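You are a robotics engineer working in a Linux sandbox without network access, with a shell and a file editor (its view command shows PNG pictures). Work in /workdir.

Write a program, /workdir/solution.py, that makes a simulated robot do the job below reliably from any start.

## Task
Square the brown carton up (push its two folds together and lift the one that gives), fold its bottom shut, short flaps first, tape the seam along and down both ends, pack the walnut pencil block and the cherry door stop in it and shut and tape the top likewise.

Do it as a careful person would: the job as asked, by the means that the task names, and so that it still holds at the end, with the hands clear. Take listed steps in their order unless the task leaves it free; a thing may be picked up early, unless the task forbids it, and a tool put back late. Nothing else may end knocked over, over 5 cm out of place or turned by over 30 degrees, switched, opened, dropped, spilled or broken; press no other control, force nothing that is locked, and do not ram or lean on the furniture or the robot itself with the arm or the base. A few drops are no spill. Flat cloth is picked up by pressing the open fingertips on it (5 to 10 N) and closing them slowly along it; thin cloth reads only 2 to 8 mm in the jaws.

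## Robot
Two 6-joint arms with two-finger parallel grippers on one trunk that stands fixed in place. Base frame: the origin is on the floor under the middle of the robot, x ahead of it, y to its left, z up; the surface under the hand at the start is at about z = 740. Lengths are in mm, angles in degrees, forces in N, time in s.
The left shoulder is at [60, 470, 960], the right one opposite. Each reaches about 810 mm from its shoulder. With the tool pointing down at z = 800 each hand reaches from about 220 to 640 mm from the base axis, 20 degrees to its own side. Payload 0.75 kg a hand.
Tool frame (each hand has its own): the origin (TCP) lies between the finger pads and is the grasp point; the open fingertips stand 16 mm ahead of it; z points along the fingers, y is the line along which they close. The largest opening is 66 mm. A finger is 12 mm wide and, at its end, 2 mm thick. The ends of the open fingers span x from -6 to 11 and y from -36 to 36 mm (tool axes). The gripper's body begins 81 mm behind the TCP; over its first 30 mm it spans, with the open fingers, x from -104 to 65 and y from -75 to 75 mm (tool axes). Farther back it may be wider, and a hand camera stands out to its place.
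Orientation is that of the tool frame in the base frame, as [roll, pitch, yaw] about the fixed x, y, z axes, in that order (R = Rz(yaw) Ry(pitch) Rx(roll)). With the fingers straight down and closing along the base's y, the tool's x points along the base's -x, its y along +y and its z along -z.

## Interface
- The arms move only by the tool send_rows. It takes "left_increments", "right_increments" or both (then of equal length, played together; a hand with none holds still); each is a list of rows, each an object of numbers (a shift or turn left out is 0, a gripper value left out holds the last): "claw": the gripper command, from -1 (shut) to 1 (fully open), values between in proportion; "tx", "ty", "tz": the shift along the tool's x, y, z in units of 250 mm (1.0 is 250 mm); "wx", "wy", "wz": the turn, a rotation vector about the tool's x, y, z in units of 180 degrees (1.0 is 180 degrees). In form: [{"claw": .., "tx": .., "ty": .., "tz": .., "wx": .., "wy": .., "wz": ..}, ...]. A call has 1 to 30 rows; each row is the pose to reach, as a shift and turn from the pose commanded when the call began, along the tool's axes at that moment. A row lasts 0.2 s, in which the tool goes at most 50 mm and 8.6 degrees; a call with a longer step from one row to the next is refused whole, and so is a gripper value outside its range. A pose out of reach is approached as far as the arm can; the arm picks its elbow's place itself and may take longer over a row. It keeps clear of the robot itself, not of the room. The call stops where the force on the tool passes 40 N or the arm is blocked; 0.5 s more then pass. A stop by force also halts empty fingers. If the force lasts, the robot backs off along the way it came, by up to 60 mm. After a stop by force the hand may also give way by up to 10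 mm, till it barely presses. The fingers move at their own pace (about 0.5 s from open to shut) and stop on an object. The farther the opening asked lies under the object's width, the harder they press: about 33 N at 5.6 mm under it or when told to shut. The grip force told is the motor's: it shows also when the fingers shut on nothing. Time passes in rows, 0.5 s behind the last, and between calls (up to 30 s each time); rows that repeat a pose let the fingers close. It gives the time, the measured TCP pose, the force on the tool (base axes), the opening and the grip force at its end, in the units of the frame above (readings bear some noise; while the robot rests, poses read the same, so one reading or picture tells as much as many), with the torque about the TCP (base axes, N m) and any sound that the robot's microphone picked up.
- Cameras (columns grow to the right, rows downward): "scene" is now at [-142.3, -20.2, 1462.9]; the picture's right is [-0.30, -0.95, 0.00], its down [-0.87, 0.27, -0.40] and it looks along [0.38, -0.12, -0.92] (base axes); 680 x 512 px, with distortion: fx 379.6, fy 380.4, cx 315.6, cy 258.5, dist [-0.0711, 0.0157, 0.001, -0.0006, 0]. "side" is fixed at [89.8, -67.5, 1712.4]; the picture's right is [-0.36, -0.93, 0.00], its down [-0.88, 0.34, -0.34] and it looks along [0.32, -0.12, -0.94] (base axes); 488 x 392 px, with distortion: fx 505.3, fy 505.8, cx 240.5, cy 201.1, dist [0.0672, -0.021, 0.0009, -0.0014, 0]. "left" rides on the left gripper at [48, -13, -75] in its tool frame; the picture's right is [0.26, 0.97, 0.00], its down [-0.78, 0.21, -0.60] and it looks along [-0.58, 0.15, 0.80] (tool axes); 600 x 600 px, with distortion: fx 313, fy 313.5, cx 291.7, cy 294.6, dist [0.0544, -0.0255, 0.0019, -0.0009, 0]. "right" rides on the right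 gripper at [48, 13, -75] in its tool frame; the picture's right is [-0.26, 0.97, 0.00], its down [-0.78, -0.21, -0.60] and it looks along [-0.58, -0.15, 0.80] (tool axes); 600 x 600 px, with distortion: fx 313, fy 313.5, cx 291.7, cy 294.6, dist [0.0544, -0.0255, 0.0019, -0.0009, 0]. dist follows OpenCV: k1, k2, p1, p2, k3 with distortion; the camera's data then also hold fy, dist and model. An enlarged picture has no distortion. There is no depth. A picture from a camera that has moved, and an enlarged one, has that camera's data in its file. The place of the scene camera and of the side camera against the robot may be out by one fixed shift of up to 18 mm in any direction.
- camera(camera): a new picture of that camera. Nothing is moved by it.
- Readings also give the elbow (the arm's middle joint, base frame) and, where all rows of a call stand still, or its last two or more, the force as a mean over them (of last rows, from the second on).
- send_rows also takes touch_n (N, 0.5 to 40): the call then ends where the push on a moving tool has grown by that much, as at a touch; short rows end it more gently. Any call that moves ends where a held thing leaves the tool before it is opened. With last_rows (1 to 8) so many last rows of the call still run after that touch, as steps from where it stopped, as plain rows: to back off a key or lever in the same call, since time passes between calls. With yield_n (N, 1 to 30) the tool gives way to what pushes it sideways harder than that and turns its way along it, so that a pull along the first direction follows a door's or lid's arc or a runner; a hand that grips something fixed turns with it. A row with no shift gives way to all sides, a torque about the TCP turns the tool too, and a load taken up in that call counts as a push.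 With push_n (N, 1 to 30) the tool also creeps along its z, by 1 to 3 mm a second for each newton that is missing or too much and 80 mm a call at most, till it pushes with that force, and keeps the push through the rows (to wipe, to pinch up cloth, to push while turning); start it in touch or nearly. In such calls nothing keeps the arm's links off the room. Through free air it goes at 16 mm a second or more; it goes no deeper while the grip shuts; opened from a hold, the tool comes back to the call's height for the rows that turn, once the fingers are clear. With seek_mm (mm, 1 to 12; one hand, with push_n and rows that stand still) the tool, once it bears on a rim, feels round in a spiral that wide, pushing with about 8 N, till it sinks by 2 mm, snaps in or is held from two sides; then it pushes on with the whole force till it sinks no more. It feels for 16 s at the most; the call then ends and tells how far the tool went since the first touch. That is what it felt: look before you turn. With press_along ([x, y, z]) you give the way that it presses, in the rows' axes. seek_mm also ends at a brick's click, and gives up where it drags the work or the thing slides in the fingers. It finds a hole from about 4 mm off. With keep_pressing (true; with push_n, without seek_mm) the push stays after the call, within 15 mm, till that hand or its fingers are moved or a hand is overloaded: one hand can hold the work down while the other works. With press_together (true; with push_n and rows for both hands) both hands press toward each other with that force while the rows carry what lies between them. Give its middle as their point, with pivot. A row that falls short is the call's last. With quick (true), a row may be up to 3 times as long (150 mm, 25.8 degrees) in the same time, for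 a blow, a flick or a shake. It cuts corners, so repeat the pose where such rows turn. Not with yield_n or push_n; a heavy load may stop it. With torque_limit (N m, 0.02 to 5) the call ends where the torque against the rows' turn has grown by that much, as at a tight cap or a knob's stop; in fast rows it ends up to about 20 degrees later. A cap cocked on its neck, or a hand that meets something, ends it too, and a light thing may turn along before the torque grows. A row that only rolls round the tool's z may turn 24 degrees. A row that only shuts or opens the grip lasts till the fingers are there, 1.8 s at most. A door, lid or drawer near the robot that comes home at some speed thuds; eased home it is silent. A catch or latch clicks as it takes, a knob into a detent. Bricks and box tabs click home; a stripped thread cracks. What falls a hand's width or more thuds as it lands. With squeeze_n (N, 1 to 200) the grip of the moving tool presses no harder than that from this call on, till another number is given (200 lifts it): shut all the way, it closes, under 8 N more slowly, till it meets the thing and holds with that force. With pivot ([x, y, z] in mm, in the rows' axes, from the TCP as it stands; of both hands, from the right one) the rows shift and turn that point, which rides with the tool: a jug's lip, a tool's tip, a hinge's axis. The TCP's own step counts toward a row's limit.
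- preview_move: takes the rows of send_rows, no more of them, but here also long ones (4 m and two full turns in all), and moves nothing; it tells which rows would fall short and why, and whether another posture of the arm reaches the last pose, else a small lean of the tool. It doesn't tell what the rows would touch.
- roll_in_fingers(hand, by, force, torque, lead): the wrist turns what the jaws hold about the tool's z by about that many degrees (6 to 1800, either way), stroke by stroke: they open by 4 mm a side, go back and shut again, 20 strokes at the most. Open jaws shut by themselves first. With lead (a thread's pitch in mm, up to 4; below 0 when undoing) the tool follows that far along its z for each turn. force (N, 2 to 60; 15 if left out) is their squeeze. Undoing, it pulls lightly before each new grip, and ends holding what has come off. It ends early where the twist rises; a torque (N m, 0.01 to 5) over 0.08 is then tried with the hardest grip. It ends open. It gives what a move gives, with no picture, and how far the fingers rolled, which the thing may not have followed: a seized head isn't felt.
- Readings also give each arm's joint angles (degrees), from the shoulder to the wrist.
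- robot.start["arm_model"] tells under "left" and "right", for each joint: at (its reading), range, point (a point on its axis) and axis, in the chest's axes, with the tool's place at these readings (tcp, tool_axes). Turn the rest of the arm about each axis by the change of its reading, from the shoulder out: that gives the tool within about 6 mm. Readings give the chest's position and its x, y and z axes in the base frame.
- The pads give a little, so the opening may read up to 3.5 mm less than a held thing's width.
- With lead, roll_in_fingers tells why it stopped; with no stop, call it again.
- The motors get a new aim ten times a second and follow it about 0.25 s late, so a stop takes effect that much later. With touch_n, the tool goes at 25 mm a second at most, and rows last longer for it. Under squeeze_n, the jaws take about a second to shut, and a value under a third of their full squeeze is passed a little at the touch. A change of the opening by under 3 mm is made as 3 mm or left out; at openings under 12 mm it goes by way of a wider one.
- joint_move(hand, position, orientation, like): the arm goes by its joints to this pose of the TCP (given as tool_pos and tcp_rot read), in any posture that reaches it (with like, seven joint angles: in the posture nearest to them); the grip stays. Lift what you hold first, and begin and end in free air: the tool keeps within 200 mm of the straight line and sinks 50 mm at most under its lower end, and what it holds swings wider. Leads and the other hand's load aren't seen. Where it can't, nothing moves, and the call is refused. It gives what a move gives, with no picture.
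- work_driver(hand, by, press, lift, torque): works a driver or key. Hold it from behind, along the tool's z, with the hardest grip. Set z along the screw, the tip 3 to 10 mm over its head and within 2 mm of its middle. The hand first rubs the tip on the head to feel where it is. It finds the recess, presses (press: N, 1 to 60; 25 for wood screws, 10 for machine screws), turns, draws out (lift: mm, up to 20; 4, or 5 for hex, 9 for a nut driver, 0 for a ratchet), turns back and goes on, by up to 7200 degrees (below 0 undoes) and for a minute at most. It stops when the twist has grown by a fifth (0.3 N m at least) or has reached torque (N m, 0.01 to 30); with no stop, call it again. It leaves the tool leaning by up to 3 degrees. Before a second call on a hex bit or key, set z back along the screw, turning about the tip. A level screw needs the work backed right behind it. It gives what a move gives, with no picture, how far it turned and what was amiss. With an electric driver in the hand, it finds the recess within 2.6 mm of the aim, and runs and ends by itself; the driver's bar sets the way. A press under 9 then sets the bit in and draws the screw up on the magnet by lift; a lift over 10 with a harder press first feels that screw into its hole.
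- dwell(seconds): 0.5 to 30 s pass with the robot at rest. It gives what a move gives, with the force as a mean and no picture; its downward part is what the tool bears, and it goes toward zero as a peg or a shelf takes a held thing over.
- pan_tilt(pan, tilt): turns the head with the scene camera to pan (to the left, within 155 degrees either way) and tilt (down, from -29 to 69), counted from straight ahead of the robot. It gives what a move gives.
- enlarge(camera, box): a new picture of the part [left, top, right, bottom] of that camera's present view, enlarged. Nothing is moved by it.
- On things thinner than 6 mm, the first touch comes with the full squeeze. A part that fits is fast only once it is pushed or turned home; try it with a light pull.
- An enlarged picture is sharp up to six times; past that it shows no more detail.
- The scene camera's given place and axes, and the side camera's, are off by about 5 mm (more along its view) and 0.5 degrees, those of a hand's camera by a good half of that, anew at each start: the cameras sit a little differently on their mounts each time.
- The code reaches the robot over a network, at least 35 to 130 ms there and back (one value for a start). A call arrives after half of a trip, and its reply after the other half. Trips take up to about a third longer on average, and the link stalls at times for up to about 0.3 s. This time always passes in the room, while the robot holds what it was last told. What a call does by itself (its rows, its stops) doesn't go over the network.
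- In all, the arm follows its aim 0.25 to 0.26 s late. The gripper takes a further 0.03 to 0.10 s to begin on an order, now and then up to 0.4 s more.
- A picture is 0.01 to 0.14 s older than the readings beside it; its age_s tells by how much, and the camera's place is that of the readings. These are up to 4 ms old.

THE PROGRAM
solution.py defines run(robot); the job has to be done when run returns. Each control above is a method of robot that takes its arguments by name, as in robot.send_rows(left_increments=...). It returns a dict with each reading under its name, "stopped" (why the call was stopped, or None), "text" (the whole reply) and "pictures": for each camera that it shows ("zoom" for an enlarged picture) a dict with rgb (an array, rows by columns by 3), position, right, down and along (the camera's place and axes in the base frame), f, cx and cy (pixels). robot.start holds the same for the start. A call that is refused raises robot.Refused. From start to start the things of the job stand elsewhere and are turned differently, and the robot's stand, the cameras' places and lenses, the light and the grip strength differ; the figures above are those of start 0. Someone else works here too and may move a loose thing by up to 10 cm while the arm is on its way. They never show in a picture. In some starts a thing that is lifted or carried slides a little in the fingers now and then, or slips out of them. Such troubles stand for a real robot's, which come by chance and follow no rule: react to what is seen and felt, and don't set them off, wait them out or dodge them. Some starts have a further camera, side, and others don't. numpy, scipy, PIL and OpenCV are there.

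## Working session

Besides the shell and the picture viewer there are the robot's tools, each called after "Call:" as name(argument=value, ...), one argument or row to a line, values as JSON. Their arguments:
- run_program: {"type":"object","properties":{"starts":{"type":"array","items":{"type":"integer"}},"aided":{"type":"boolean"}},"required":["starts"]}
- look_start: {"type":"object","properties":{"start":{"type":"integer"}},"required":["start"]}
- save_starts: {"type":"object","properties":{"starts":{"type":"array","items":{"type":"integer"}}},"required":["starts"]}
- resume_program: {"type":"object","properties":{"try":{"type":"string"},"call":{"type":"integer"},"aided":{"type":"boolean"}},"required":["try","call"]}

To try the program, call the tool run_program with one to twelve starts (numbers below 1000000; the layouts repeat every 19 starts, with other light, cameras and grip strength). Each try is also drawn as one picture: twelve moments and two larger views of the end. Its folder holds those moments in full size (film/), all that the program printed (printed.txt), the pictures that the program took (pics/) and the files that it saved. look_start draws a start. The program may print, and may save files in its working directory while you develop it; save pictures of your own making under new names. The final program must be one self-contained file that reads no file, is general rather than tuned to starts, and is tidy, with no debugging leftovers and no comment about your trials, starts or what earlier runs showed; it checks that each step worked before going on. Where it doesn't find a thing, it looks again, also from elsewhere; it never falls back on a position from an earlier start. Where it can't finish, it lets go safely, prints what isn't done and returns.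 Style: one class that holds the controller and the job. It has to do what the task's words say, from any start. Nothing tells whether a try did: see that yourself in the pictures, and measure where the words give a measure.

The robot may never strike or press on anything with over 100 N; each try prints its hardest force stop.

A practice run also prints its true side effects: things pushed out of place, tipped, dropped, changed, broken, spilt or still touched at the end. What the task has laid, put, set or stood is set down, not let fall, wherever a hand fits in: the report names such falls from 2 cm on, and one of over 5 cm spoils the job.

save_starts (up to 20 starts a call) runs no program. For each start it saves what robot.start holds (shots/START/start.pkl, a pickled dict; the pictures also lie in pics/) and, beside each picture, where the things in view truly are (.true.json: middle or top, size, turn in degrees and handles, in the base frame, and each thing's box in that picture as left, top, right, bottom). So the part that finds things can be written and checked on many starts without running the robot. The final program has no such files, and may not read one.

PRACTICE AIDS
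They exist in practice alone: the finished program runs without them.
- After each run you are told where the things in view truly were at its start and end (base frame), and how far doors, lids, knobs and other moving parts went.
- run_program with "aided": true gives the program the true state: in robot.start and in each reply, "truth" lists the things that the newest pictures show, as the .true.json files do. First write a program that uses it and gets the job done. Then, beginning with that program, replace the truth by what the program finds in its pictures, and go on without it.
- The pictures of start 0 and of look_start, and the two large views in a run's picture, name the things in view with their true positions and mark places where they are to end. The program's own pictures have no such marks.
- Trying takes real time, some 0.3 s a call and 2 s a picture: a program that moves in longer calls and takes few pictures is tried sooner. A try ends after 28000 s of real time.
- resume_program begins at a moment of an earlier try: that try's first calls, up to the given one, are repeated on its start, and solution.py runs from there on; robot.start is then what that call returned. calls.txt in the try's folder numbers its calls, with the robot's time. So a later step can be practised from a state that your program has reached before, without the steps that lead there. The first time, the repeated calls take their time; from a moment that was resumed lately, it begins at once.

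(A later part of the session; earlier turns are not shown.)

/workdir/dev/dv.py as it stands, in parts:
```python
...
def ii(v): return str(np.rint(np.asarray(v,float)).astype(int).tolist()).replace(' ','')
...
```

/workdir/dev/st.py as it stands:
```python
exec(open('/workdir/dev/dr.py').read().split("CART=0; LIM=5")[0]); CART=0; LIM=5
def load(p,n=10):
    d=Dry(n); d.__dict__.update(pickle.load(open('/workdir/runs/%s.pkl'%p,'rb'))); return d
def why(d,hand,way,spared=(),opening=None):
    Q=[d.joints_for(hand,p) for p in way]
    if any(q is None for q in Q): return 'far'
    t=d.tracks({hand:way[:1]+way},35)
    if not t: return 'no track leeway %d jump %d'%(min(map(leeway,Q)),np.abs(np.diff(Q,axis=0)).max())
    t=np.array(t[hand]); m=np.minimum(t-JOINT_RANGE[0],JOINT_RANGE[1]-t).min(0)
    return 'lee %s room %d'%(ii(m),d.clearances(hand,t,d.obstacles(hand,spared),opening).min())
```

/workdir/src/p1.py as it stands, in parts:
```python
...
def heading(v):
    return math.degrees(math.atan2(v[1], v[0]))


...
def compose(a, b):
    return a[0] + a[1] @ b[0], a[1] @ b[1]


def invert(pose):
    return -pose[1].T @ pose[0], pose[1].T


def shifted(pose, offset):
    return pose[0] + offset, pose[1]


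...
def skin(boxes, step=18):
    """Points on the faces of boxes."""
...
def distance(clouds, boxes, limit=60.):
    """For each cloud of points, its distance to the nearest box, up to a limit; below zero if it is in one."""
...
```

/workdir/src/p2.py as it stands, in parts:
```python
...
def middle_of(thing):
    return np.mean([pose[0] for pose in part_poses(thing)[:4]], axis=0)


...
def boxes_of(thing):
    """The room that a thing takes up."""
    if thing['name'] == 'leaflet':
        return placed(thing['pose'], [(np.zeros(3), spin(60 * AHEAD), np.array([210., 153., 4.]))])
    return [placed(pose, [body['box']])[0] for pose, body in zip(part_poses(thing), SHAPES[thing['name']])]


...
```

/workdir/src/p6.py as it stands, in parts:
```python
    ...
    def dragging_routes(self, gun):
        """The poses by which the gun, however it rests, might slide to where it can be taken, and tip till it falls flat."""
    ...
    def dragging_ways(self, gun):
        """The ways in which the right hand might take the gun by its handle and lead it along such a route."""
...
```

View /tmp/m.png

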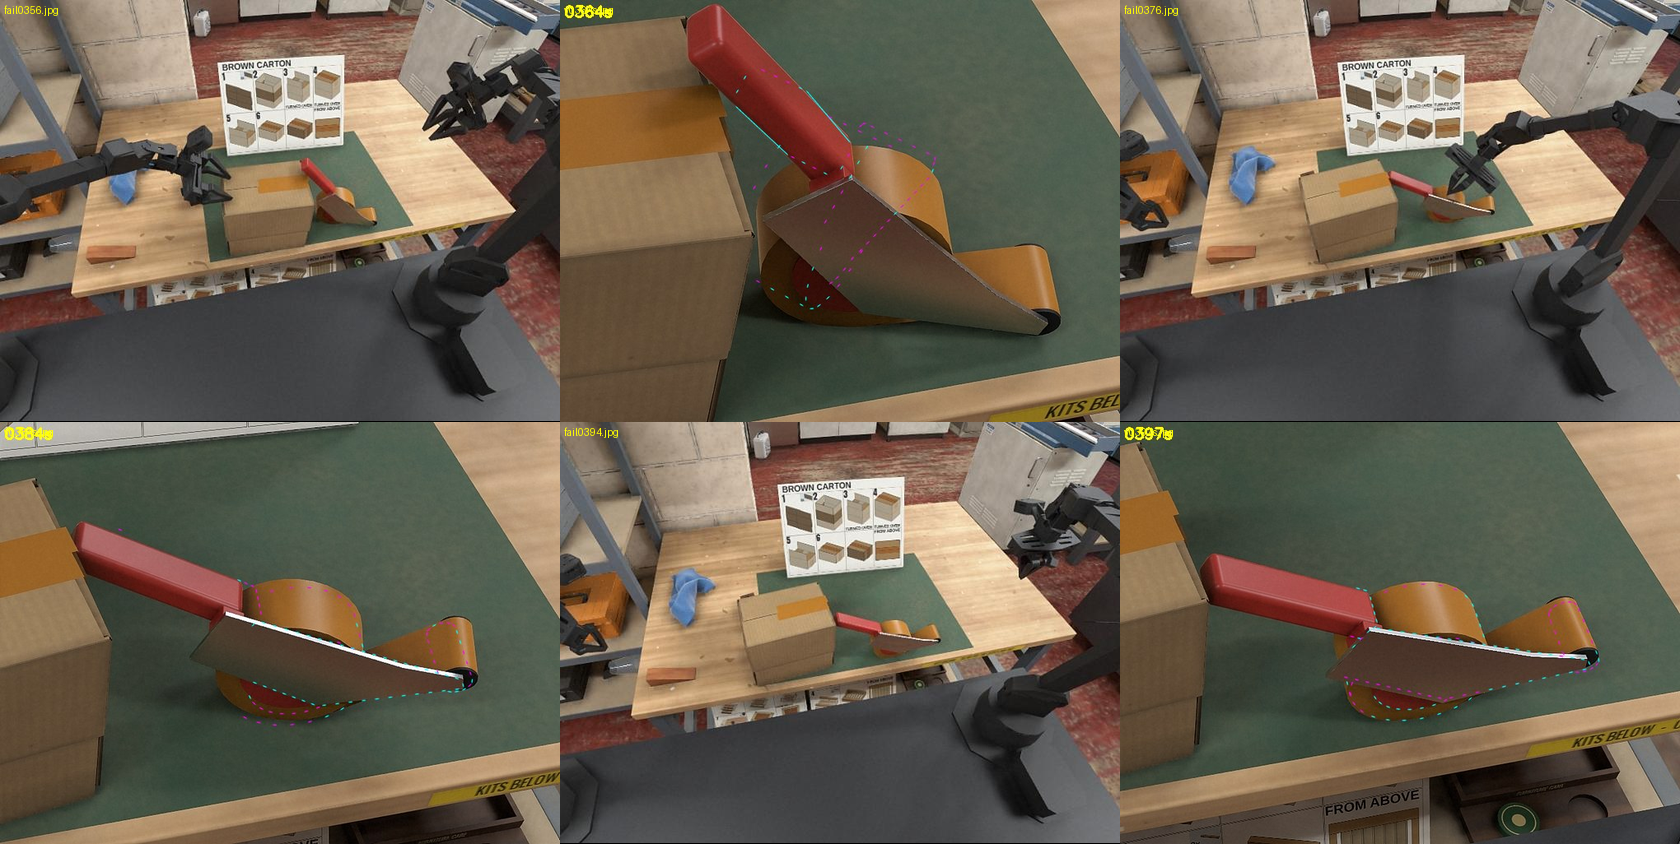

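```bash
cd /workdir; sed -n 1,184p src/p4.py; grep -n "def distance" -A22 src/p1.py src/p2.py | cut -c1-170; grep -n "def hand_boxes" -A26 src/p*.py | cut -c1-170; ls runs/118_start187/*.pkl | tr '\n' ' '
```

```text
    # ------------------------------------------------------------ looking

    def view(self, camera, thing=None):
        """Take a picture. The scene camera's is enlarged around the thing, if one is given."""
        if camera == 'scene' and thing:
            pixels = project(self.overview['lens'], self.camera_pose(self.overview), np.vstack(corners_of(thing)))
            size = np.array(self.overview['log'].shape[1::-1])
            half = size * np.clip(((np.ptp(pixels, axis=0) + 50) / size).max(), 1 / 5, 1) / 2
            centre = np.clip((pixels.min(0) + pixels.max(0)) / 2, half, size - half)
            box = np.rint(np.r_[centre - half, centre + half]).astype(int).tolist()
            picture = self.call('enlarge', camera=camera, box=box)['pictures']['zoom']
        else:
            picture = self.call('camera', camera=camera)['pictures'][camera]
        U, _, V = np.linalg.svd(np.column_stack([picture['right'], picture['down'], picture['along']]))
        lens = (picture['f'], picture.get('fy', picture['f']), picture['cx'], picture['cy'], *picture.get('dist', [0] * 4)[:4])
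        view = dict(camera=camera, log=log_colours(picture['rgb']), lens=lens, pose=(np.array(picture['position']), U @ V))
        view['screens'] = [BASE_PLATE] + self.thing_boxes(*[thing['name']] if thing else SEARCH)
        for hand in HANDS:
            view['screens'] += self.arm_boxes(hand)[:6 if hand == camera else None]
        if camera in HANDS:
            view['joints'] = self.joints(camera)
            view['pose'] = compose(invert(forward(camera, view['joints'])[0]), view['pose'])
            return view
        if not thing:
            self.overview = dict(view, cast=self.colour_cast(view))
        return dict(view, log=view['log'] - self.overview['cast'])

    def colour_cast(self, view):
        """How the head's picture differs from the usual in brightness and colour, told by the robot's grey base plate."""
        plate = np.array(list(itertools.product((60, 100, 140), range(-250, 251, 50), [833.])))
        colours = sample(view['log'], project(view['lens'], self.camera_pose(view), plate)[None])[0]
        return (np.median(colours, axis=0) - (4.27, 0, 0)).astype(np.float32)

    def camera_pose(self, view, errors=None):
        errors = self.errors if errors is None else errors
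        error = errors[ERRORS_OF[view['camera']]][-6:]
        pose = view['pose'][0] + error[:3], spin(error[3:]) @ view['pose'][1]
        return pose if view['camera'] == 'scene' else compose(self.arm(view['camera'], view['joints'], errors)[0], pose)

    def fitted(self, views, thing, spread):
        """The thing as it best fits the pictures, and how well. spread tells how it may differ from the guess."""
        views = [dict(view, seen_from=self.camera_pose(view)) for view in views]
        spread = np.diag(spread) if np.ndim(spread) == 1 else spread
        result = fit(views, lambda x, view: (varied(thing, x), view['seen_from']), np.zeros(len(spread)), spread)
        return varied(thing, result['x']), result['match']

    @staticmethod
    def slack(thing, shift=7., turn=3., lift=1., tilt=.3, folds=.3, flaps=.5):
        """A spread for a fit. flaps counts for the carton's upper flaps, if it stands."""
        if thing['name'] == 'tape gun' and not lies_flat(thing):  # it may lean more or less
            foot = min(np.vstack(corners_of(thing)), key=lambda corner: corner[2])
            return pivoting(np.diag([shift, shift, lift]), np.diag([8., 8., turn]), thing['pose'][0] - foot)
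        spread = [shift, shift, lift, tilt, tilt, turn]
        if thing['name'] == 'carton':
            top_up = thing['pose'][1][2, 1]
            spread += [folds] + [flaps if top_up < .7 else .5] * 4 + [flaps if top_up > -.7 else .5] * 4
        return np.array(spread)

    def flaps_swept(self, views, carton):
        """Try each upper flap through its whole range; their edges are too faint to guide the fit of the whole."""
        def merit(guess):
            probes = [probe(view, lambda x, v: (guess, self.camera_pose(v)), np.zeros(1), np.zeros((1, 1))) for view in views]
            return sum((polish([p], np.zeros(1), 1.5)[2] - .4).sum() for p in probes if p)

        for side in ('near', 'far', 'left', 'right'):
            flap = mouth(carton)[side]
            if side in HANDS and mouth(carton)['far']['angle'] > 60:  # it is covered
                continue
            angles = np.arange(-24, 126 if side in HANDS else 94, 3.)
            if side == 'near' or flap['angle'] < 12:  # the near one looks the same beyond 50 degrees, and none shuts by itself
                angles = angles[(angles > 50) == (flap['angle'] > 50)]
            best = max(angles, key=lambda angle: merit(bent(carton, {flap['index']: angle})) - abs(angle - flap['angle']) / 25)
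            carton = bent(carton, {flap['index']: best})
        return carton

    def see(self, name, camera='scene', resting=True, **slack):
        """Look at a thing where it is expected, and note how it is; tells whether it was there."""
        guess = grounded(self.things[name]) if resting else self.things[name]
        views = [self.view(camera, guess)]
        if camera in HANDS:  # from so near, glare changes the colours
            guess = dict(guess, colour=any_colour)
        thing, match = self.fitted(views, guess, self.slack(guess, **slack))
        if slack.get('flaps', 0) > 5 and abs(thing['pose'][1][2, 1]) > .7 and match > .25:
            thing, match = self.fitted(views, self.flaps_swept(views, thing), self.slack(thing, 1., .5, .5, .1, .5, 1.5))
        if match >= LEAST_MATCH[name]:
            self.things[name] = dict(self.things[name], pose=thing['pose'], bends=thing['bends'])
        return match >= LEAST_MATCH[name]

    def search(self, guesses, reach, turns, view, **slack):
        """Search a picture for a thing around guesses of it; tells whether it was found. A match that would be
        mostly hidden counts for little."""
        name, camera = guesses[0]['name'], self.camera_pose(view)
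        slack = dict(slack, shift=20. if name == 'leaflet' else 9., turn=5., lift=2.)
        view = dict(view, screens=view['screens'] + self.thing_boxes(name))
        tried = [self.fitted([view], place, self.slack(place, **slack)) for guess in guesses
                 for place in likely_places(view, camera, guess, reach, turns)]
        tried = [(thing, match * ramp(shadowed(skin(boxes_of(thing)), camera[0], view['screens']).mean(), .9, .5)) for thing, match in tried]
        thing, match = max(tried, key=lambda found: found[1])
        if match >= LEAST_MATCH[name]:
            self.things[name] = thing
        return match >= LEAST_MATCH[name]

    def guesses_of(self, name):
        """How a known thing may now lie, apart from a shift and a turn: the carton may have sprung or rolled.
        Whether it has rolled can only be told with the hands out of the way."""
        thing = grounded(self.things[name])
        if name != 'carton':
            return [thing]
        if not self.squared:
            return [thing] + [bent(thing, {0: shear}) for shear in (FLAT, 20, 40, 60, 80, 100)]
        clear = all(norm(self.aim(hand)[0] - PARKED[hand][0]) < 250 for hand in HANDS)
        return [lowered(thing, roll * thing['pose'][1][:, 0]) for roll in ((0, 90, -90) if clear else (0,))]

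    def find(self, name, **slack):
        """Find a thing that rests on the table: where it was, near there, anywhere, and with the arms out of the way."""
        for attempt in range(3):
            known, (place, reach, turns) = name in self.things, SEARCH[name]
            if known and self.see(name, **slack):
                return self.things[name]
            view, searches = self.view('scene'), [([lying(name, *place)], reach, turns)]
            if known:
                searches = [(self.guesses_of(name), (150, 150), range(-48, 49, 8))] * (name != 'tape gun')
                searches += [(ways_to_lie(name, *place), reach, range(0, 360, 12))] * (name != 'carton')
            if any(self.search(*search, view, **slack) and self.see(name, **slack) for search in searches):
                return self.things[name]
            self.stand_aside(attempt)
        raise RuntimeError('the %s is not to be seen' % name)

    def stand_aside(self, attempt):
        """Take the free hands out of the head's view, to another place each time."""
        for hand in HANDS:
            if not self.held[hand] and not self.push[hand].any():
                self.travel(hand, shifted(PARKED[hand], attempt * (np.sign(SHOULDER[hand][1]) * 110 * LEFT + 40 * UP)), exact=False)

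    def still_there(self, name, tolerance=5., cameras=('scene',), **slack):
        """Look again just before touching a thing, till a camera shows it; fail if it was moved meanwhile."""
        before = self.things[name]
        seen = any(self.see(name, camera, **slack) for camera in cameras)
        if not seen or self.steps(before['pose'], self.things[name]['pose'], tolerance, tolerance) > 1:
            raise RuntimeError('the %s is no longer where it was' % name)

    def find_table_edge(self):
        """How near to the robot the table reaches: a little nearer than its green mat, or than the nearest thing."""
        view, lines = self.view('scene'), np.arange(400, 195, -5.)
        points = np.array([[(x, y, TABLE) for y in range(-600, 301, 10)] for x in lines])
        green = (sample(view['log'], project(view['lens'], self.camera_pose(view), points))[..., 1] < -.1).sum(1) > 8
        self.table_edge = min([*lines[np.logical_and.accumulate(green)]] + [middle_of(thing)[0] for thing in self.things.values()]) - 25

    def calibrate(self, count):
        """Find the errors of the arms' readings and of the cameras from views of the flat carton."""
        carton, size = self.find('carton'), len(self.errors)
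        views = [self.view('scene', carton)]
        for hand in HANDS:
            for bearing, dip, roll in CALIBRATION_VIEWS[hand][:count]:
                R, side = pointing(bearing, dip, roll), np.sign(SHOULDER[hand][1])
                way = self.choose(hand, ([tip_at(middle_of(carton) + side * aside * LEFT - far * R[:, 2], R)]
                                         for aside in (40, 110, 180) for far in (150, 200, 260, 330)
                                         if far * sin(dip) > 105), opening=FULL_OPENING)
                if way:
                    self.travel(hand, way[0], FULL_OPENING, exact=False)
                    views.append(self.view(hand, carton))
            self.park(hand)
            self.still_there('carton', 4.)

        def model(x, view):
            camera, wobble = self.camera_pose(view, x[:size]), x[size + 15:]
            return varied(carton, x[size:size + 15]), (camera[0] + wobble[:3], spin(wobble[3:]) @ camera[1])

        start = np.r_[self.errors, np.zeros(21)]
        prior = block_diag(np.linalg.cholesky(self.errors_cov), np.diag(self.slack(carton, 25., 2., 0., 0., .2, 0.)), np.zeros((6, 6)))
        x, cov, good = start, prior @ prior.T, []
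        for view in views:
            sizes, modes = np.linalg.eigh(cov[:-6, :-6])
            spread = block_diag(modes * np.sqrt(np.where(sizes > 1e-6, sizes, 0)), np.diag([1.] * 3 + [.2] * 3))
            result = fit([view], model, np.r_[x[:-6], np.zeros(6)], spread, 3)
            if result['match'] > LEAST_MATCH['carton']:
                x, cov = result['x'], result['cov']
                good.append(view['camera'])
        if any(good.count(hand) < (sum(view['camera'] == hand for view in views) + 1) // 3 for hand in HANDS):
            raise RuntimeError('too few good views of the carton')
        self.errors, self.errors_cov = x[:size], cov[:size, :size]
        self.calibrated.update(camera for camera in good if good.count(camera) > 1)
        self.things['carton'] = varied(carton, x[size:size + 15])

src/p1.py:123:def distance(clouds, boxes, limit=60.):
src/p1.py-124-    """For each cloud of points, its distance to the nearest box, up to a limit; below zero if it is in one."""
src/p1.py-125-    clouds = np.asarray(clouds)
src/p1.py-126-    least, low, high = np.full(len(clouds), limit), clouds.min(1), clouds.max(1)
src/p1.py-127-    for middle, R, half in boxes:
src/p1.py-128-        extent = np.abs(R) @ half + limit
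src/p1.py-129-        near = ((low < middle + extent) & (high > middle - extent)).all(1)
src/p1.py-130-        if near.any():
src/p1.py-131-            out = np.abs((clouds[near] - middle) @ R) - half
src/p1.py-132-            least[near] = np.minimum(least[near], (norm(np.maximum(out, 0)) + np.minimum(out.max(-1), 0)).min(1))
src/p1.py-133-    return least
src/p1.py-134-
src/p1.py-135-
src/p1.py-136-# ---------------------------------------------------------------- the robot's build
src/p1.py-137-
src/p1.py-138-HANDS = ('left', 'right')
src/p1.py-139-SHOULDER = {'left': np.array([60., 470., 960.]), 'right': np.array([60., -470., 960.])}
src/p1.py-140-JOINT_SIGNS = {'left': np.array([-1., 1, 1, -1, 1, -1]), 'right': np.ones(6)}
src/p1.py-141-JOINT_RANGE = np.array([[-175., -104, 24, -175, 4, -175], [175., 70, 178, 175, 126, 175]])
src/p1.py-142-JOINT_STIFFNESS = np.array([95., 400, 200, 40, 90, 25])  # N m per radian
src/p1.py-143-JOINT_LAG = np.array([[.13, 1.45, .35, .25, .2, .15], [-.13, -.35, -.45, -.25, -.2, -.25]])  # falling, rising
src/p1.py-144-UPPER_ARM, FOREARM, WRIST = np.array([60., 0., 300.]), 300., 200.
src/p1.py-145-FLANGE = np.array([[0., 0, 1], [0, 1, 0], [-1, 0, 0]])
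src/p1.py:191:def hand_boxes(hand, opening):
src/p1.py-192-    """The gripper in tool axes: fingers, slide, the two cameras and the wrist."""
src/p1.py-193-    side = 1 if hand == 'right' else -1
src/p1.py-194-    fingers = [block((-6 - 20 * f, 11 + 14 * f * f), (s * opening / 2, s * (opening / 2 + 2 + 20 * f)),
src/p1.py-195-                     (16 - 65 * f, 16 - 65 * f + 22)) for f in (1 / 3, 2 / 3, 1) for s in (1, -1)]
src/p1.py-196-    links = block((-20, 20), (-opening / 2 - 30, opening / 2 + 30), (-76, -49))
src/p1.py-197-    return fingers + [links, block((-20, 20), (-77, 77), (-100, -76)), block((-120, -65), (-25, 25), (-137, -93)),
src/p1.py-198-                      block((40, 65), (side, 25 * side), (-98, -75)), block((-60, 30), (-25, 25), (-150, -100)),
src/p1.py-199-                      block((-35, 30), (-28, 28), (-225, -150))]
src/p1.py-200-
src/p1.py-201-
src/p1.py-202-@functools.lru_cache(None)
src/p1.py-203-def hand_skin(hand, opening):
src/p1.py-204-    return skin(hand_boxes(hand, opening))
src/p1.py-205-
src/p1.py-206-
src/p1.py-207-def limb_boxes(points, axes):
src/p1.py-208-    """The upper arm and the forearm."""
src/p1.py-209-    return [((a + b) / 2, frame(b - a, axes[1]), np.array([30, 30, norm(b - a) / 2 + 15]))
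src/p1.py-210-            for a, b in ((points[1], points[2]), (points[2], points[3]))]
src/p1.py-211-
src/p1.py-212-
src/p1.py-213-def tip_at(point, R, across=2.5, sideways=0.):
src/p1.py-214-    """The tool pose that has the fingertips at a point; across picks a place on their width, -6 to 11."""
src/p1.py-215-    return point - R @ [across, sideways, 16], R
src/p1.py-216-
src/p1.py-217-
runs/118_start187/k0206.pkl runs/118_start187/k0220.pkl runs/118_start187/k0232.pkl runs/118_start187/k0236.pkl runs/118_start187/k0243.pkl runs/118_start187/k0249.pkl runs/118_start187/k0256.pkl runs/118_start187/k0261.pkl runs/118_start187/k0268.pkl runs/118_start187/k0269.pkl runs/118_start187/k0278.pkl runs/118_start187/k0286.pkl runs/118_start187/k0298.pkl runs/118_start187/k0308.pkl runs/118_start187/k0329.pkl runs/118_start187/k0362.pkl runs/118_start187/k0381.pkl runs/118_start187/s_0_0.pkl runs/118_start187/s_1_0.pkl runs/118_start187/s_2_0.pkl runs/118_start187/s_3_0.pkl runs/118_start187/s_4_0.pkl runs/118_start187/s_4_1.pkl runs/118_start187/s_5_0.pkl runs/118_start187/s_6_0.pkl runs/118_start187/s_6_1.pkl runs/118_start187/s_7_0.pkl runs/118_start187/s_7_0b.pkl runs/118_start187/s_7_0c.pkl runs/118_start187/s_7_0d.pkl runs/118_start187/s_7_0e.pkl runs/118_start187/s_7_0f.pkl runs/118_start187/s_7_0g.pkl runs/118_start187/s_7_0h.pkl runs/118_start187/s_7_1.pkl runs/118_start187/s_7_2.pkl runs/118_start187/s_7_3.pkl runs/118_start187/s_7_4.pkl runs/118_start187/s_7_5.pkl runs/118_start187/s_fail356.pkl runs/118_start187/s_fail376.pkl runs/118_start187/s_fail394.pkl runs/118_start187/s_fail399.pkl runs/118_start187/s_fail404.pkl runs/118_start187/s_fail409.pkl runs/118_start187/s_fail414.pkl runs/118_start187/s_fail419.pkl 
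```

```bash
cd /workdir; cat > /tmp/h2.py <<'E'
exec(open('/workdir/dev/st.py').read())
import time
d=load('118_start187/s_fail399')
gun=d.things['tape gun']
print(ii(gun['pose'][0]), gun['pose'][1].round(2)); print('home',ii(d.gun_home[0]),heading(d.gun_home[1][:,0]))
c=d.things['carton']; print(ii(middle_of(c)), heading(c['pose'][1][:,0]), ii(c['bends']))
t=time.time(); routes=list(d.dragging_routes(gun)); print(len(routes),time.time()-t)
t=time.time(); ways=list(d.dragging_ways(gun)); print(len(ways),time.time()-t)
from collections import Counter
for w in ways[::7]:
    h=compose(invert(gun['pose']),w[1]); print(ii(h[0]), (w[1][1][:,2]).round(2), why(d,'right',w,('tape gun','table'),50))
E
python3 /tmp/h2.py; grep -n "def sliding_route" -A22 src/p*.py | cut -c1-190; grep -n "def slide_out" -B22 -A22 src/p7.py | cut -c1-190
```

```text
[355,-295,817] [[-0.1  0.1  1. ]
 [-0.9  0.4 -0.1]
 [-0.4 -0.9  0. ]]
home [488,-669,768] -1.7622232989552962
[391,-146,867] -92.90665011571515 [88,88,87,88,84,0,1,1,-1]
18 2.33487606048584
0 3.154510498046875
src/p5.py:76:    def sliding_route(self, thing, goal):
src/p5.py-77-        """The poses by which a thing slides to a goal, well clear of the others."""
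src/p5.py-78-        middle, others = middle_of(thing), self.thing_boxes(thing['name']) + [BASE_PLATE]
src/p5.py-79-        turn, shift = turn_of(goal[1] @ thing['pose'][1].T), middle_of(dict(thing, pose=goal)) - middle
src/p5.py-80-        cloud = (skin(boxes_of(thing), 25) - thing['pose'][0]) @ thing['pose'][1]
src/p5.py-81-        routes = [[shifted(swung(thing['pose'], middle, turned * turn), shift * [ahead, aside, 0])
src/p5.py-82-                   for ahead, aside, turned in np.vstack([np.linspace((0, 0, 0), via, 5), np.linspace(via, (1, 1, 1), 5)[1:]])]
src/p5.py-83-                  for via in itertools.product((.5, 0, 1), repeat=3)]
src/p5.py-84-        return max(routes, key=lambda route: np.round(np.log(np.maximum(
src/p5.py-85-            distance([cloud @ R.T + p for p, R in route], others, 30.), 1)).sum()))
src/p5.py-86-
src/p5.py-87-    def drag(self, goal):
src/p5.py-88-        """Slide the flat carton under the shut fingertips. They hold best when they stand steeply, so the right hand
src/p5.py-89-        works alone until the left one can reach the carton like that."""
src/p5.py-90-        carton = self.things['carton']
src/p5.py-91-        route, shift = self.sliding_route(carton, goal), middle_of(dict(carton, pose=goal)) - middle_of(carton)
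src/p5.py-92-
src/p5.py-93-        def way(hand, route, along, dips=(62, 50, 40)):
src/p5.py-94-            tips = [(p + along * R[:, 0]) * LEVEL + (TABLE + 3 * CARD) * UP for p, R in route]
src/p5.py-95-            tips = [tips[0] + 45 * UP] + tips + [tips[-1] + 45 * UP]
src/p5.py-96-            return self.choose(hand, ([tip_at(tip, pointing(-np.sign(SHOULDER[hand][1]) * bearing, dip), 11) for tip in tips]
src/p5.py-97-                                      for dip in dips for bearing in (70, 50, 90)), ('carton', 'table', 'arm'), 0)
src/p5.py-98-
56-    def make_room(self, item):
57-        """Draw the carton away from an item that lies too close to it for a hand, or else push the item."""
58-        carton = self.things['carton']
59-        cloud, others = skin(boxes_of(carton)), self.thing_boxes('carton')
60-        shifts = [-far * LEFT for far in (70, 50, 30) if distance([cloud - far * LEFT], others)[0] > 15]
61-        if shifts and distance([cloud], boxes_of(item))[0] < 55:
62-            self.draw_carton(shifts[0])
63-        else:
64-            self.slide_out(item, np.array([max(330, self.table_edge + 80), 110., 0.]))
65-
66-    def push_ways(self, hand, item, shift):
67-        """A hand's ways down behind a thing, along with it by a shift, and up again."""
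68-        name, ahead = item['name'], unit(shift)
69-        centre = (item['pose'][0] + item['pose'][1][:, 0] * BALANCE[name]) * LEVEL + (TABLE + 11) * UP
70-        line = centre - np.outer(np.arange(0, 200, 3), ahead)
71-        behind = line[np.flatnonzero(distance(line[:, None], boxes_of(item)) < 2).max(initial=0)]
72-        for gap, dip, bearing in itertools.product((22, 12), (75, 62, 50), range(-150, 151, 20)):
73-            axes, start = pointing(bearing, dip), behind - gap * ahead
74-            way = [touching(point, -ahead, axes) for point in (start + 50 * UP, start, behind + shift, behind + shift - 12 * ahead + 50 * UP)]
75-            if self.ease(hand, way[:2], ('table',), 0) > .1:
76-                yield way
77-
78:    def slide_out(self, item, goal):
79-        """Push a thing that no hand can take toward a place on the open table, with the shut fingertips."""
80-        name, (position, R) = item['name'], item['pose']
81-        cloud, others = skin(boxes_of(item)), self.thing_boxes(name) + [BASE_PLATE]
82-
83-        def merit(shift):
84-            room = distance([cloud + share * shift for share in np.linspace(0, 1, 8)], others, 80.)
85-            risky = room.min() < min(room[0], 12) - 4 or (position + shift)[0] < self.table_edge + 55
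86-            sloping = name == 'door stop' and unit(shift) @ R[:, 0] < -.5
87-            return room[-1] - .4 * norm((position + shift - goal) * LEVEL) - 500 * (risky or sloping)
88-
89-        shifts = sorted((far * toward(bearing) for bearing in range(0, 360, 15) for far in (50, 90)), key=merit, reverse=True)
90-        for shift, hand in itertools.product([shift for shift in shifts if merit(shift) > -300], HANDS):
91-            way = self.choose(hand, self.push_ways(hand, item, shift), (name, 'table'), 0)
92-            if way:
93-                break
94-        else:
95-            raise RuntimeError('the %s is out of reach' % name)
96-        self.travel(hand, way[0], 0)
97-        self.still_there(name, 9., ('scene', hand))
98-        self.move(8, **{hand: way[1:]})
99-        self.things[name] = dict(item, pose=shifted(item['pose'], shift))
100-        self.park(hand)
```

```bash
cd /workdir; cat src/p9.py; tail -12 runs/118_start187/printed.txt | cut -c1-220; cat > /tmp/h2.py <<'E'
exec(open('/workdir/dev/st.py').read())
import time
d=load('118_start187/s_fail399')
gun=d.things['tape gun']
c=d.things['carton']
print(distance([skin(boxes_of(gun))],boxes_of(c)))
d.things['carton']=dict(c,pose=shifted(c['pose'],np.array([10,100.,0])))
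print(distance([skin(boxes_of(gun))],boxes_of(d.things['carton'])))
t=time.time(); ways=list(d.dragging_ways(gun)); print(len(ways),time.time()-t)
for w in ways[::17]:
    h=compose(invert(gun['pose']),w[1]); print(ii(h[0]), (w[1][1][:,2]).round(2), why(d,'right',w,('tape gun','table'),50))
E
python3 /tmp/h2.py; cat /tmp/g4.py
```

```text
    # ------------------------------------------------------------ the job

    def withdraw(self, hand):
        """Take a hand away from what it touches; what it holds, it keeps."""
        shut, wider = not self.held[hand] and not self.opening[hand], 26 if self.width(hand) > .8 else 10
        self.follow({hand: [self.joints(hand)] * 3}, {hand: np.zeros(3)}, {hand: self.width(hand) + wider} if shut else None)
        start = self.aim(hand)
        if self.clearances(hand, [self.goal[hand]], self.obstacles(hand))[0] < CLEARANCE:
            ways = [[start, shifted(start, up * UP - back * start[1][:, 2])] for back, up in ((70, 10), (50, 50), (0, 80), (40, 130), (30, 0))]
            tracks = [tracks[hand] for tracks in (self.tracks({hand: way}, 12) for way in ways) if tracks]
            if tracks:
                self.follow({hand: max(tracks, key=lambda track: np.minimum(self.clearances(hand, track, self.obstacles(hand)), 30).mean())})

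    def put_away(self):
        """Set down what the hands hold, and take them clear."""
        if self.holds('right') == 'tape gun':
            self.put_gun_back()
        for hand in HANDS:
            if self.held[hand]:
                self.set_down(hand, self.taken_at[hand])
        self.park()

    def back_off(self):
        """After a mishap: come clear of everything, as far as that can be done."""
        for step in [functools.partial(self.withdraw, hand) for hand in ('right', 'left')] + [self.put_away] * 2:
            try:
                step()
            except (RuntimeError, self.robot.Refused) as trouble:
                print('While backing off:', trouble)

    def plan(self):
        """The stages of the job. Each step first looks at what is left to do, so a stage can be begun again."""
        def sealing(end):
            tape = (self.shut_long_flaps, self.take_gun, self.tape_half)
            return [('fold the short %s flaps' % end, self.crease_short_flaps, self.fold_short_flaps),
                    ('shut the %s and tape half of it' % end, self.return_gun, self.fold_near_flap, self.fold_far_flap, *tape),
                    ('put the gun back and check the tape', self.return_gun, self.mend_tail),
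                    ('tape the other half of the %s' % end, self.return_gun, self.face_untaped_end, *tape),
                    ('put the gun back and check the tape', self.return_gun, self.mend_tail)]

        return [('find the things', self.survey),
                ('calibrate the arms roughly', functools.partial(self.calibrate, 4)),
                ('bring the carton within reach', self.bring_near),
                ('calibrate the arms', functools.partial(self.calibrate, 8)),
                ('square the carton up', self.pop_open, self.square),
                ('stand the carton on its top', self.stand_up),
                *sealing('bottom'),
                ('turn the carton over', self.roll_over, self.stand_up),
                ('pack the pencil block and the door stop', self.pack),
                *sealing('top'),
                ('leave the top sealed', functools.partial(self.check_seam, 'left', 'right'))]

    def run(self):
        stages = self.plan()
        for k, (words, *steps) in enumerate(stages):
            for _ in range(ATTEMPTS):
                try:
                    for step in steps:
                        step()
                    break
                except (RuntimeError, self.robot.Refused) as trouble:
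                    print('Trying to %s: %s' % (words, trouble))
                    self.back_off()
            else:
                print('Not done: ' + '; '.join(stage[0] for stage in stages[k:]))
                return
        print('The carton is packed and taped.')



!! 356 7_5 TEST DROP at 0.66 tape_half:1902 tear_off:1867 move:2251 [88,90,90,90,90,1,3,0,0]
!! 376 7_0 the right hand missed its hold return_gun:1814 take_gun:1776 drag_gun:1757 [88,90,90,90,90,1,1,0,0]
!! 394 7_0 the tape gun is out of reach return_gun:1814 take_gun:1776 drag_gun:1756 [88,90,90,90,?,?,?,0,?]
!! 399 7_0 the tape gun is out of reach return_gun:1814 take_gun:1776 drag_gun:1756 [88,90,90,90,?,?,?,0,?]
!! 404 7_0 the tape gun is out of reach return_gun:1814 take_gun:1776 drag_gun:1756 [88,90,90,90,?,?,?,0,?]
!! 409 7_0 the tape gun is out of reach return_gun:1814 take_gun:1776 drag_gun:1756 [88,90,90,90,?,?,?,0,?]
!! 414 7_0 the tape gun is out of reach return_gun:1814 take_gun:1776 drag_gun:1756 [88,90,90,90,?,?,?,0,?]
!! 419 7_0 the tape gun is out of reach return_gun:1814 take_gun:1776 drag_gun:1756 [88,90,90,90,?,?,?,0,?]
== end at (7, 0) call 421 t 1067
[-0.7]
[10.1]
216 2.0512444972991943
[-66,-15,0] [ 0. -0. -1.] lee [138,56,19,48,16,47] room 12
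[-66,-15,0] [ 0. -0. -1.] no track leeway -5 jump 177
[-70,-13,0] [ 0. -0. -1.] no track leeway 4 jump 327
[-60,-16,0] [ 0.   0.3 -0.9] lee [144,51,29,67,36,73] room 60
[-65,-15,0] [ 0.   0.3 -0.9] no track leeway 0 jump 343
[-106,-15,0] [ 0. -0. -1.] lee [134,50,32,64,26,43] room 29
[-110,-13,0] [ 0. -0. -1.] no track leeway 0 jump 334
[-100,-16,0] [ 0.   0.3 -0.9] lee [143,39,53,143,20,65] room 42
[-105,-15,0] [ 0.   0.3 -0.9] no track leeway -6 jump 346
[-41,-15,0] [ 0. -0. -1.] lee [141,32,58,131,27,49] room 49
[-45,-13,0] [ 0. -0. -1.] no track leeway 0 jump 338
[-46,-13,0] [-0.  -0.3 -0.9] lee [123,10,17,133,9,35] room 13
[-35,-16,0] [ 0.   0.3 -0.9] lee [150,15,27,148,1,77] room 60
exec(open('/tmp/g2.py').read().split('for n in range')[0])
G=ways_to_lie('tape gun',0,0,0)
def put(k,x,y,yaw): return dict(G[k],pose=shifted(swung(G[k]['pose'],np.zeros(3),yaw*UP),np.array([x,y,0.])))
for n in range(int(sys.argv[2])):
    st=STS[n%4]; d=load(st); others=d.thing_boxes('tape gun')+[BASE_PLATE]; cb=boxes_of(d.things['carton']); m=middle_of(d.things['carton'])
    k0=rng.choice([0,0,1,1,1,-1,-1,-1])
    for t in range(300):
        if k0>=0:
            g=put(k0,rng.uniform(280,580),rng.uniform(-450,-230),rng.uniform(-180,180)); S=skin(boxes_of(g),12)
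            if 1<distance([S],others)[0]<25 and S[:,0].min()>d.table_edge-20: break
        else:
            k=rng.integers(5,17); yaw=rng.uniform(-130,-50); x=m[0]+rng.uniform(-70,70); y=m[1]-108
            for far in range(200,40,-4):
                g=put(k,x+far*cos(yaw),y+far*sin(yaw),yaw); B=boxes_of(g)
                if distance([skin(B[:1],9)],cb)[0]<3: break
            else: continue
            if distance([skin(B[1:],12)],others)[0]>2 and distance([skin(B[:1],9)+12*UP],cb)[0]>5: break
    else: continue
    trial(st,g)
```

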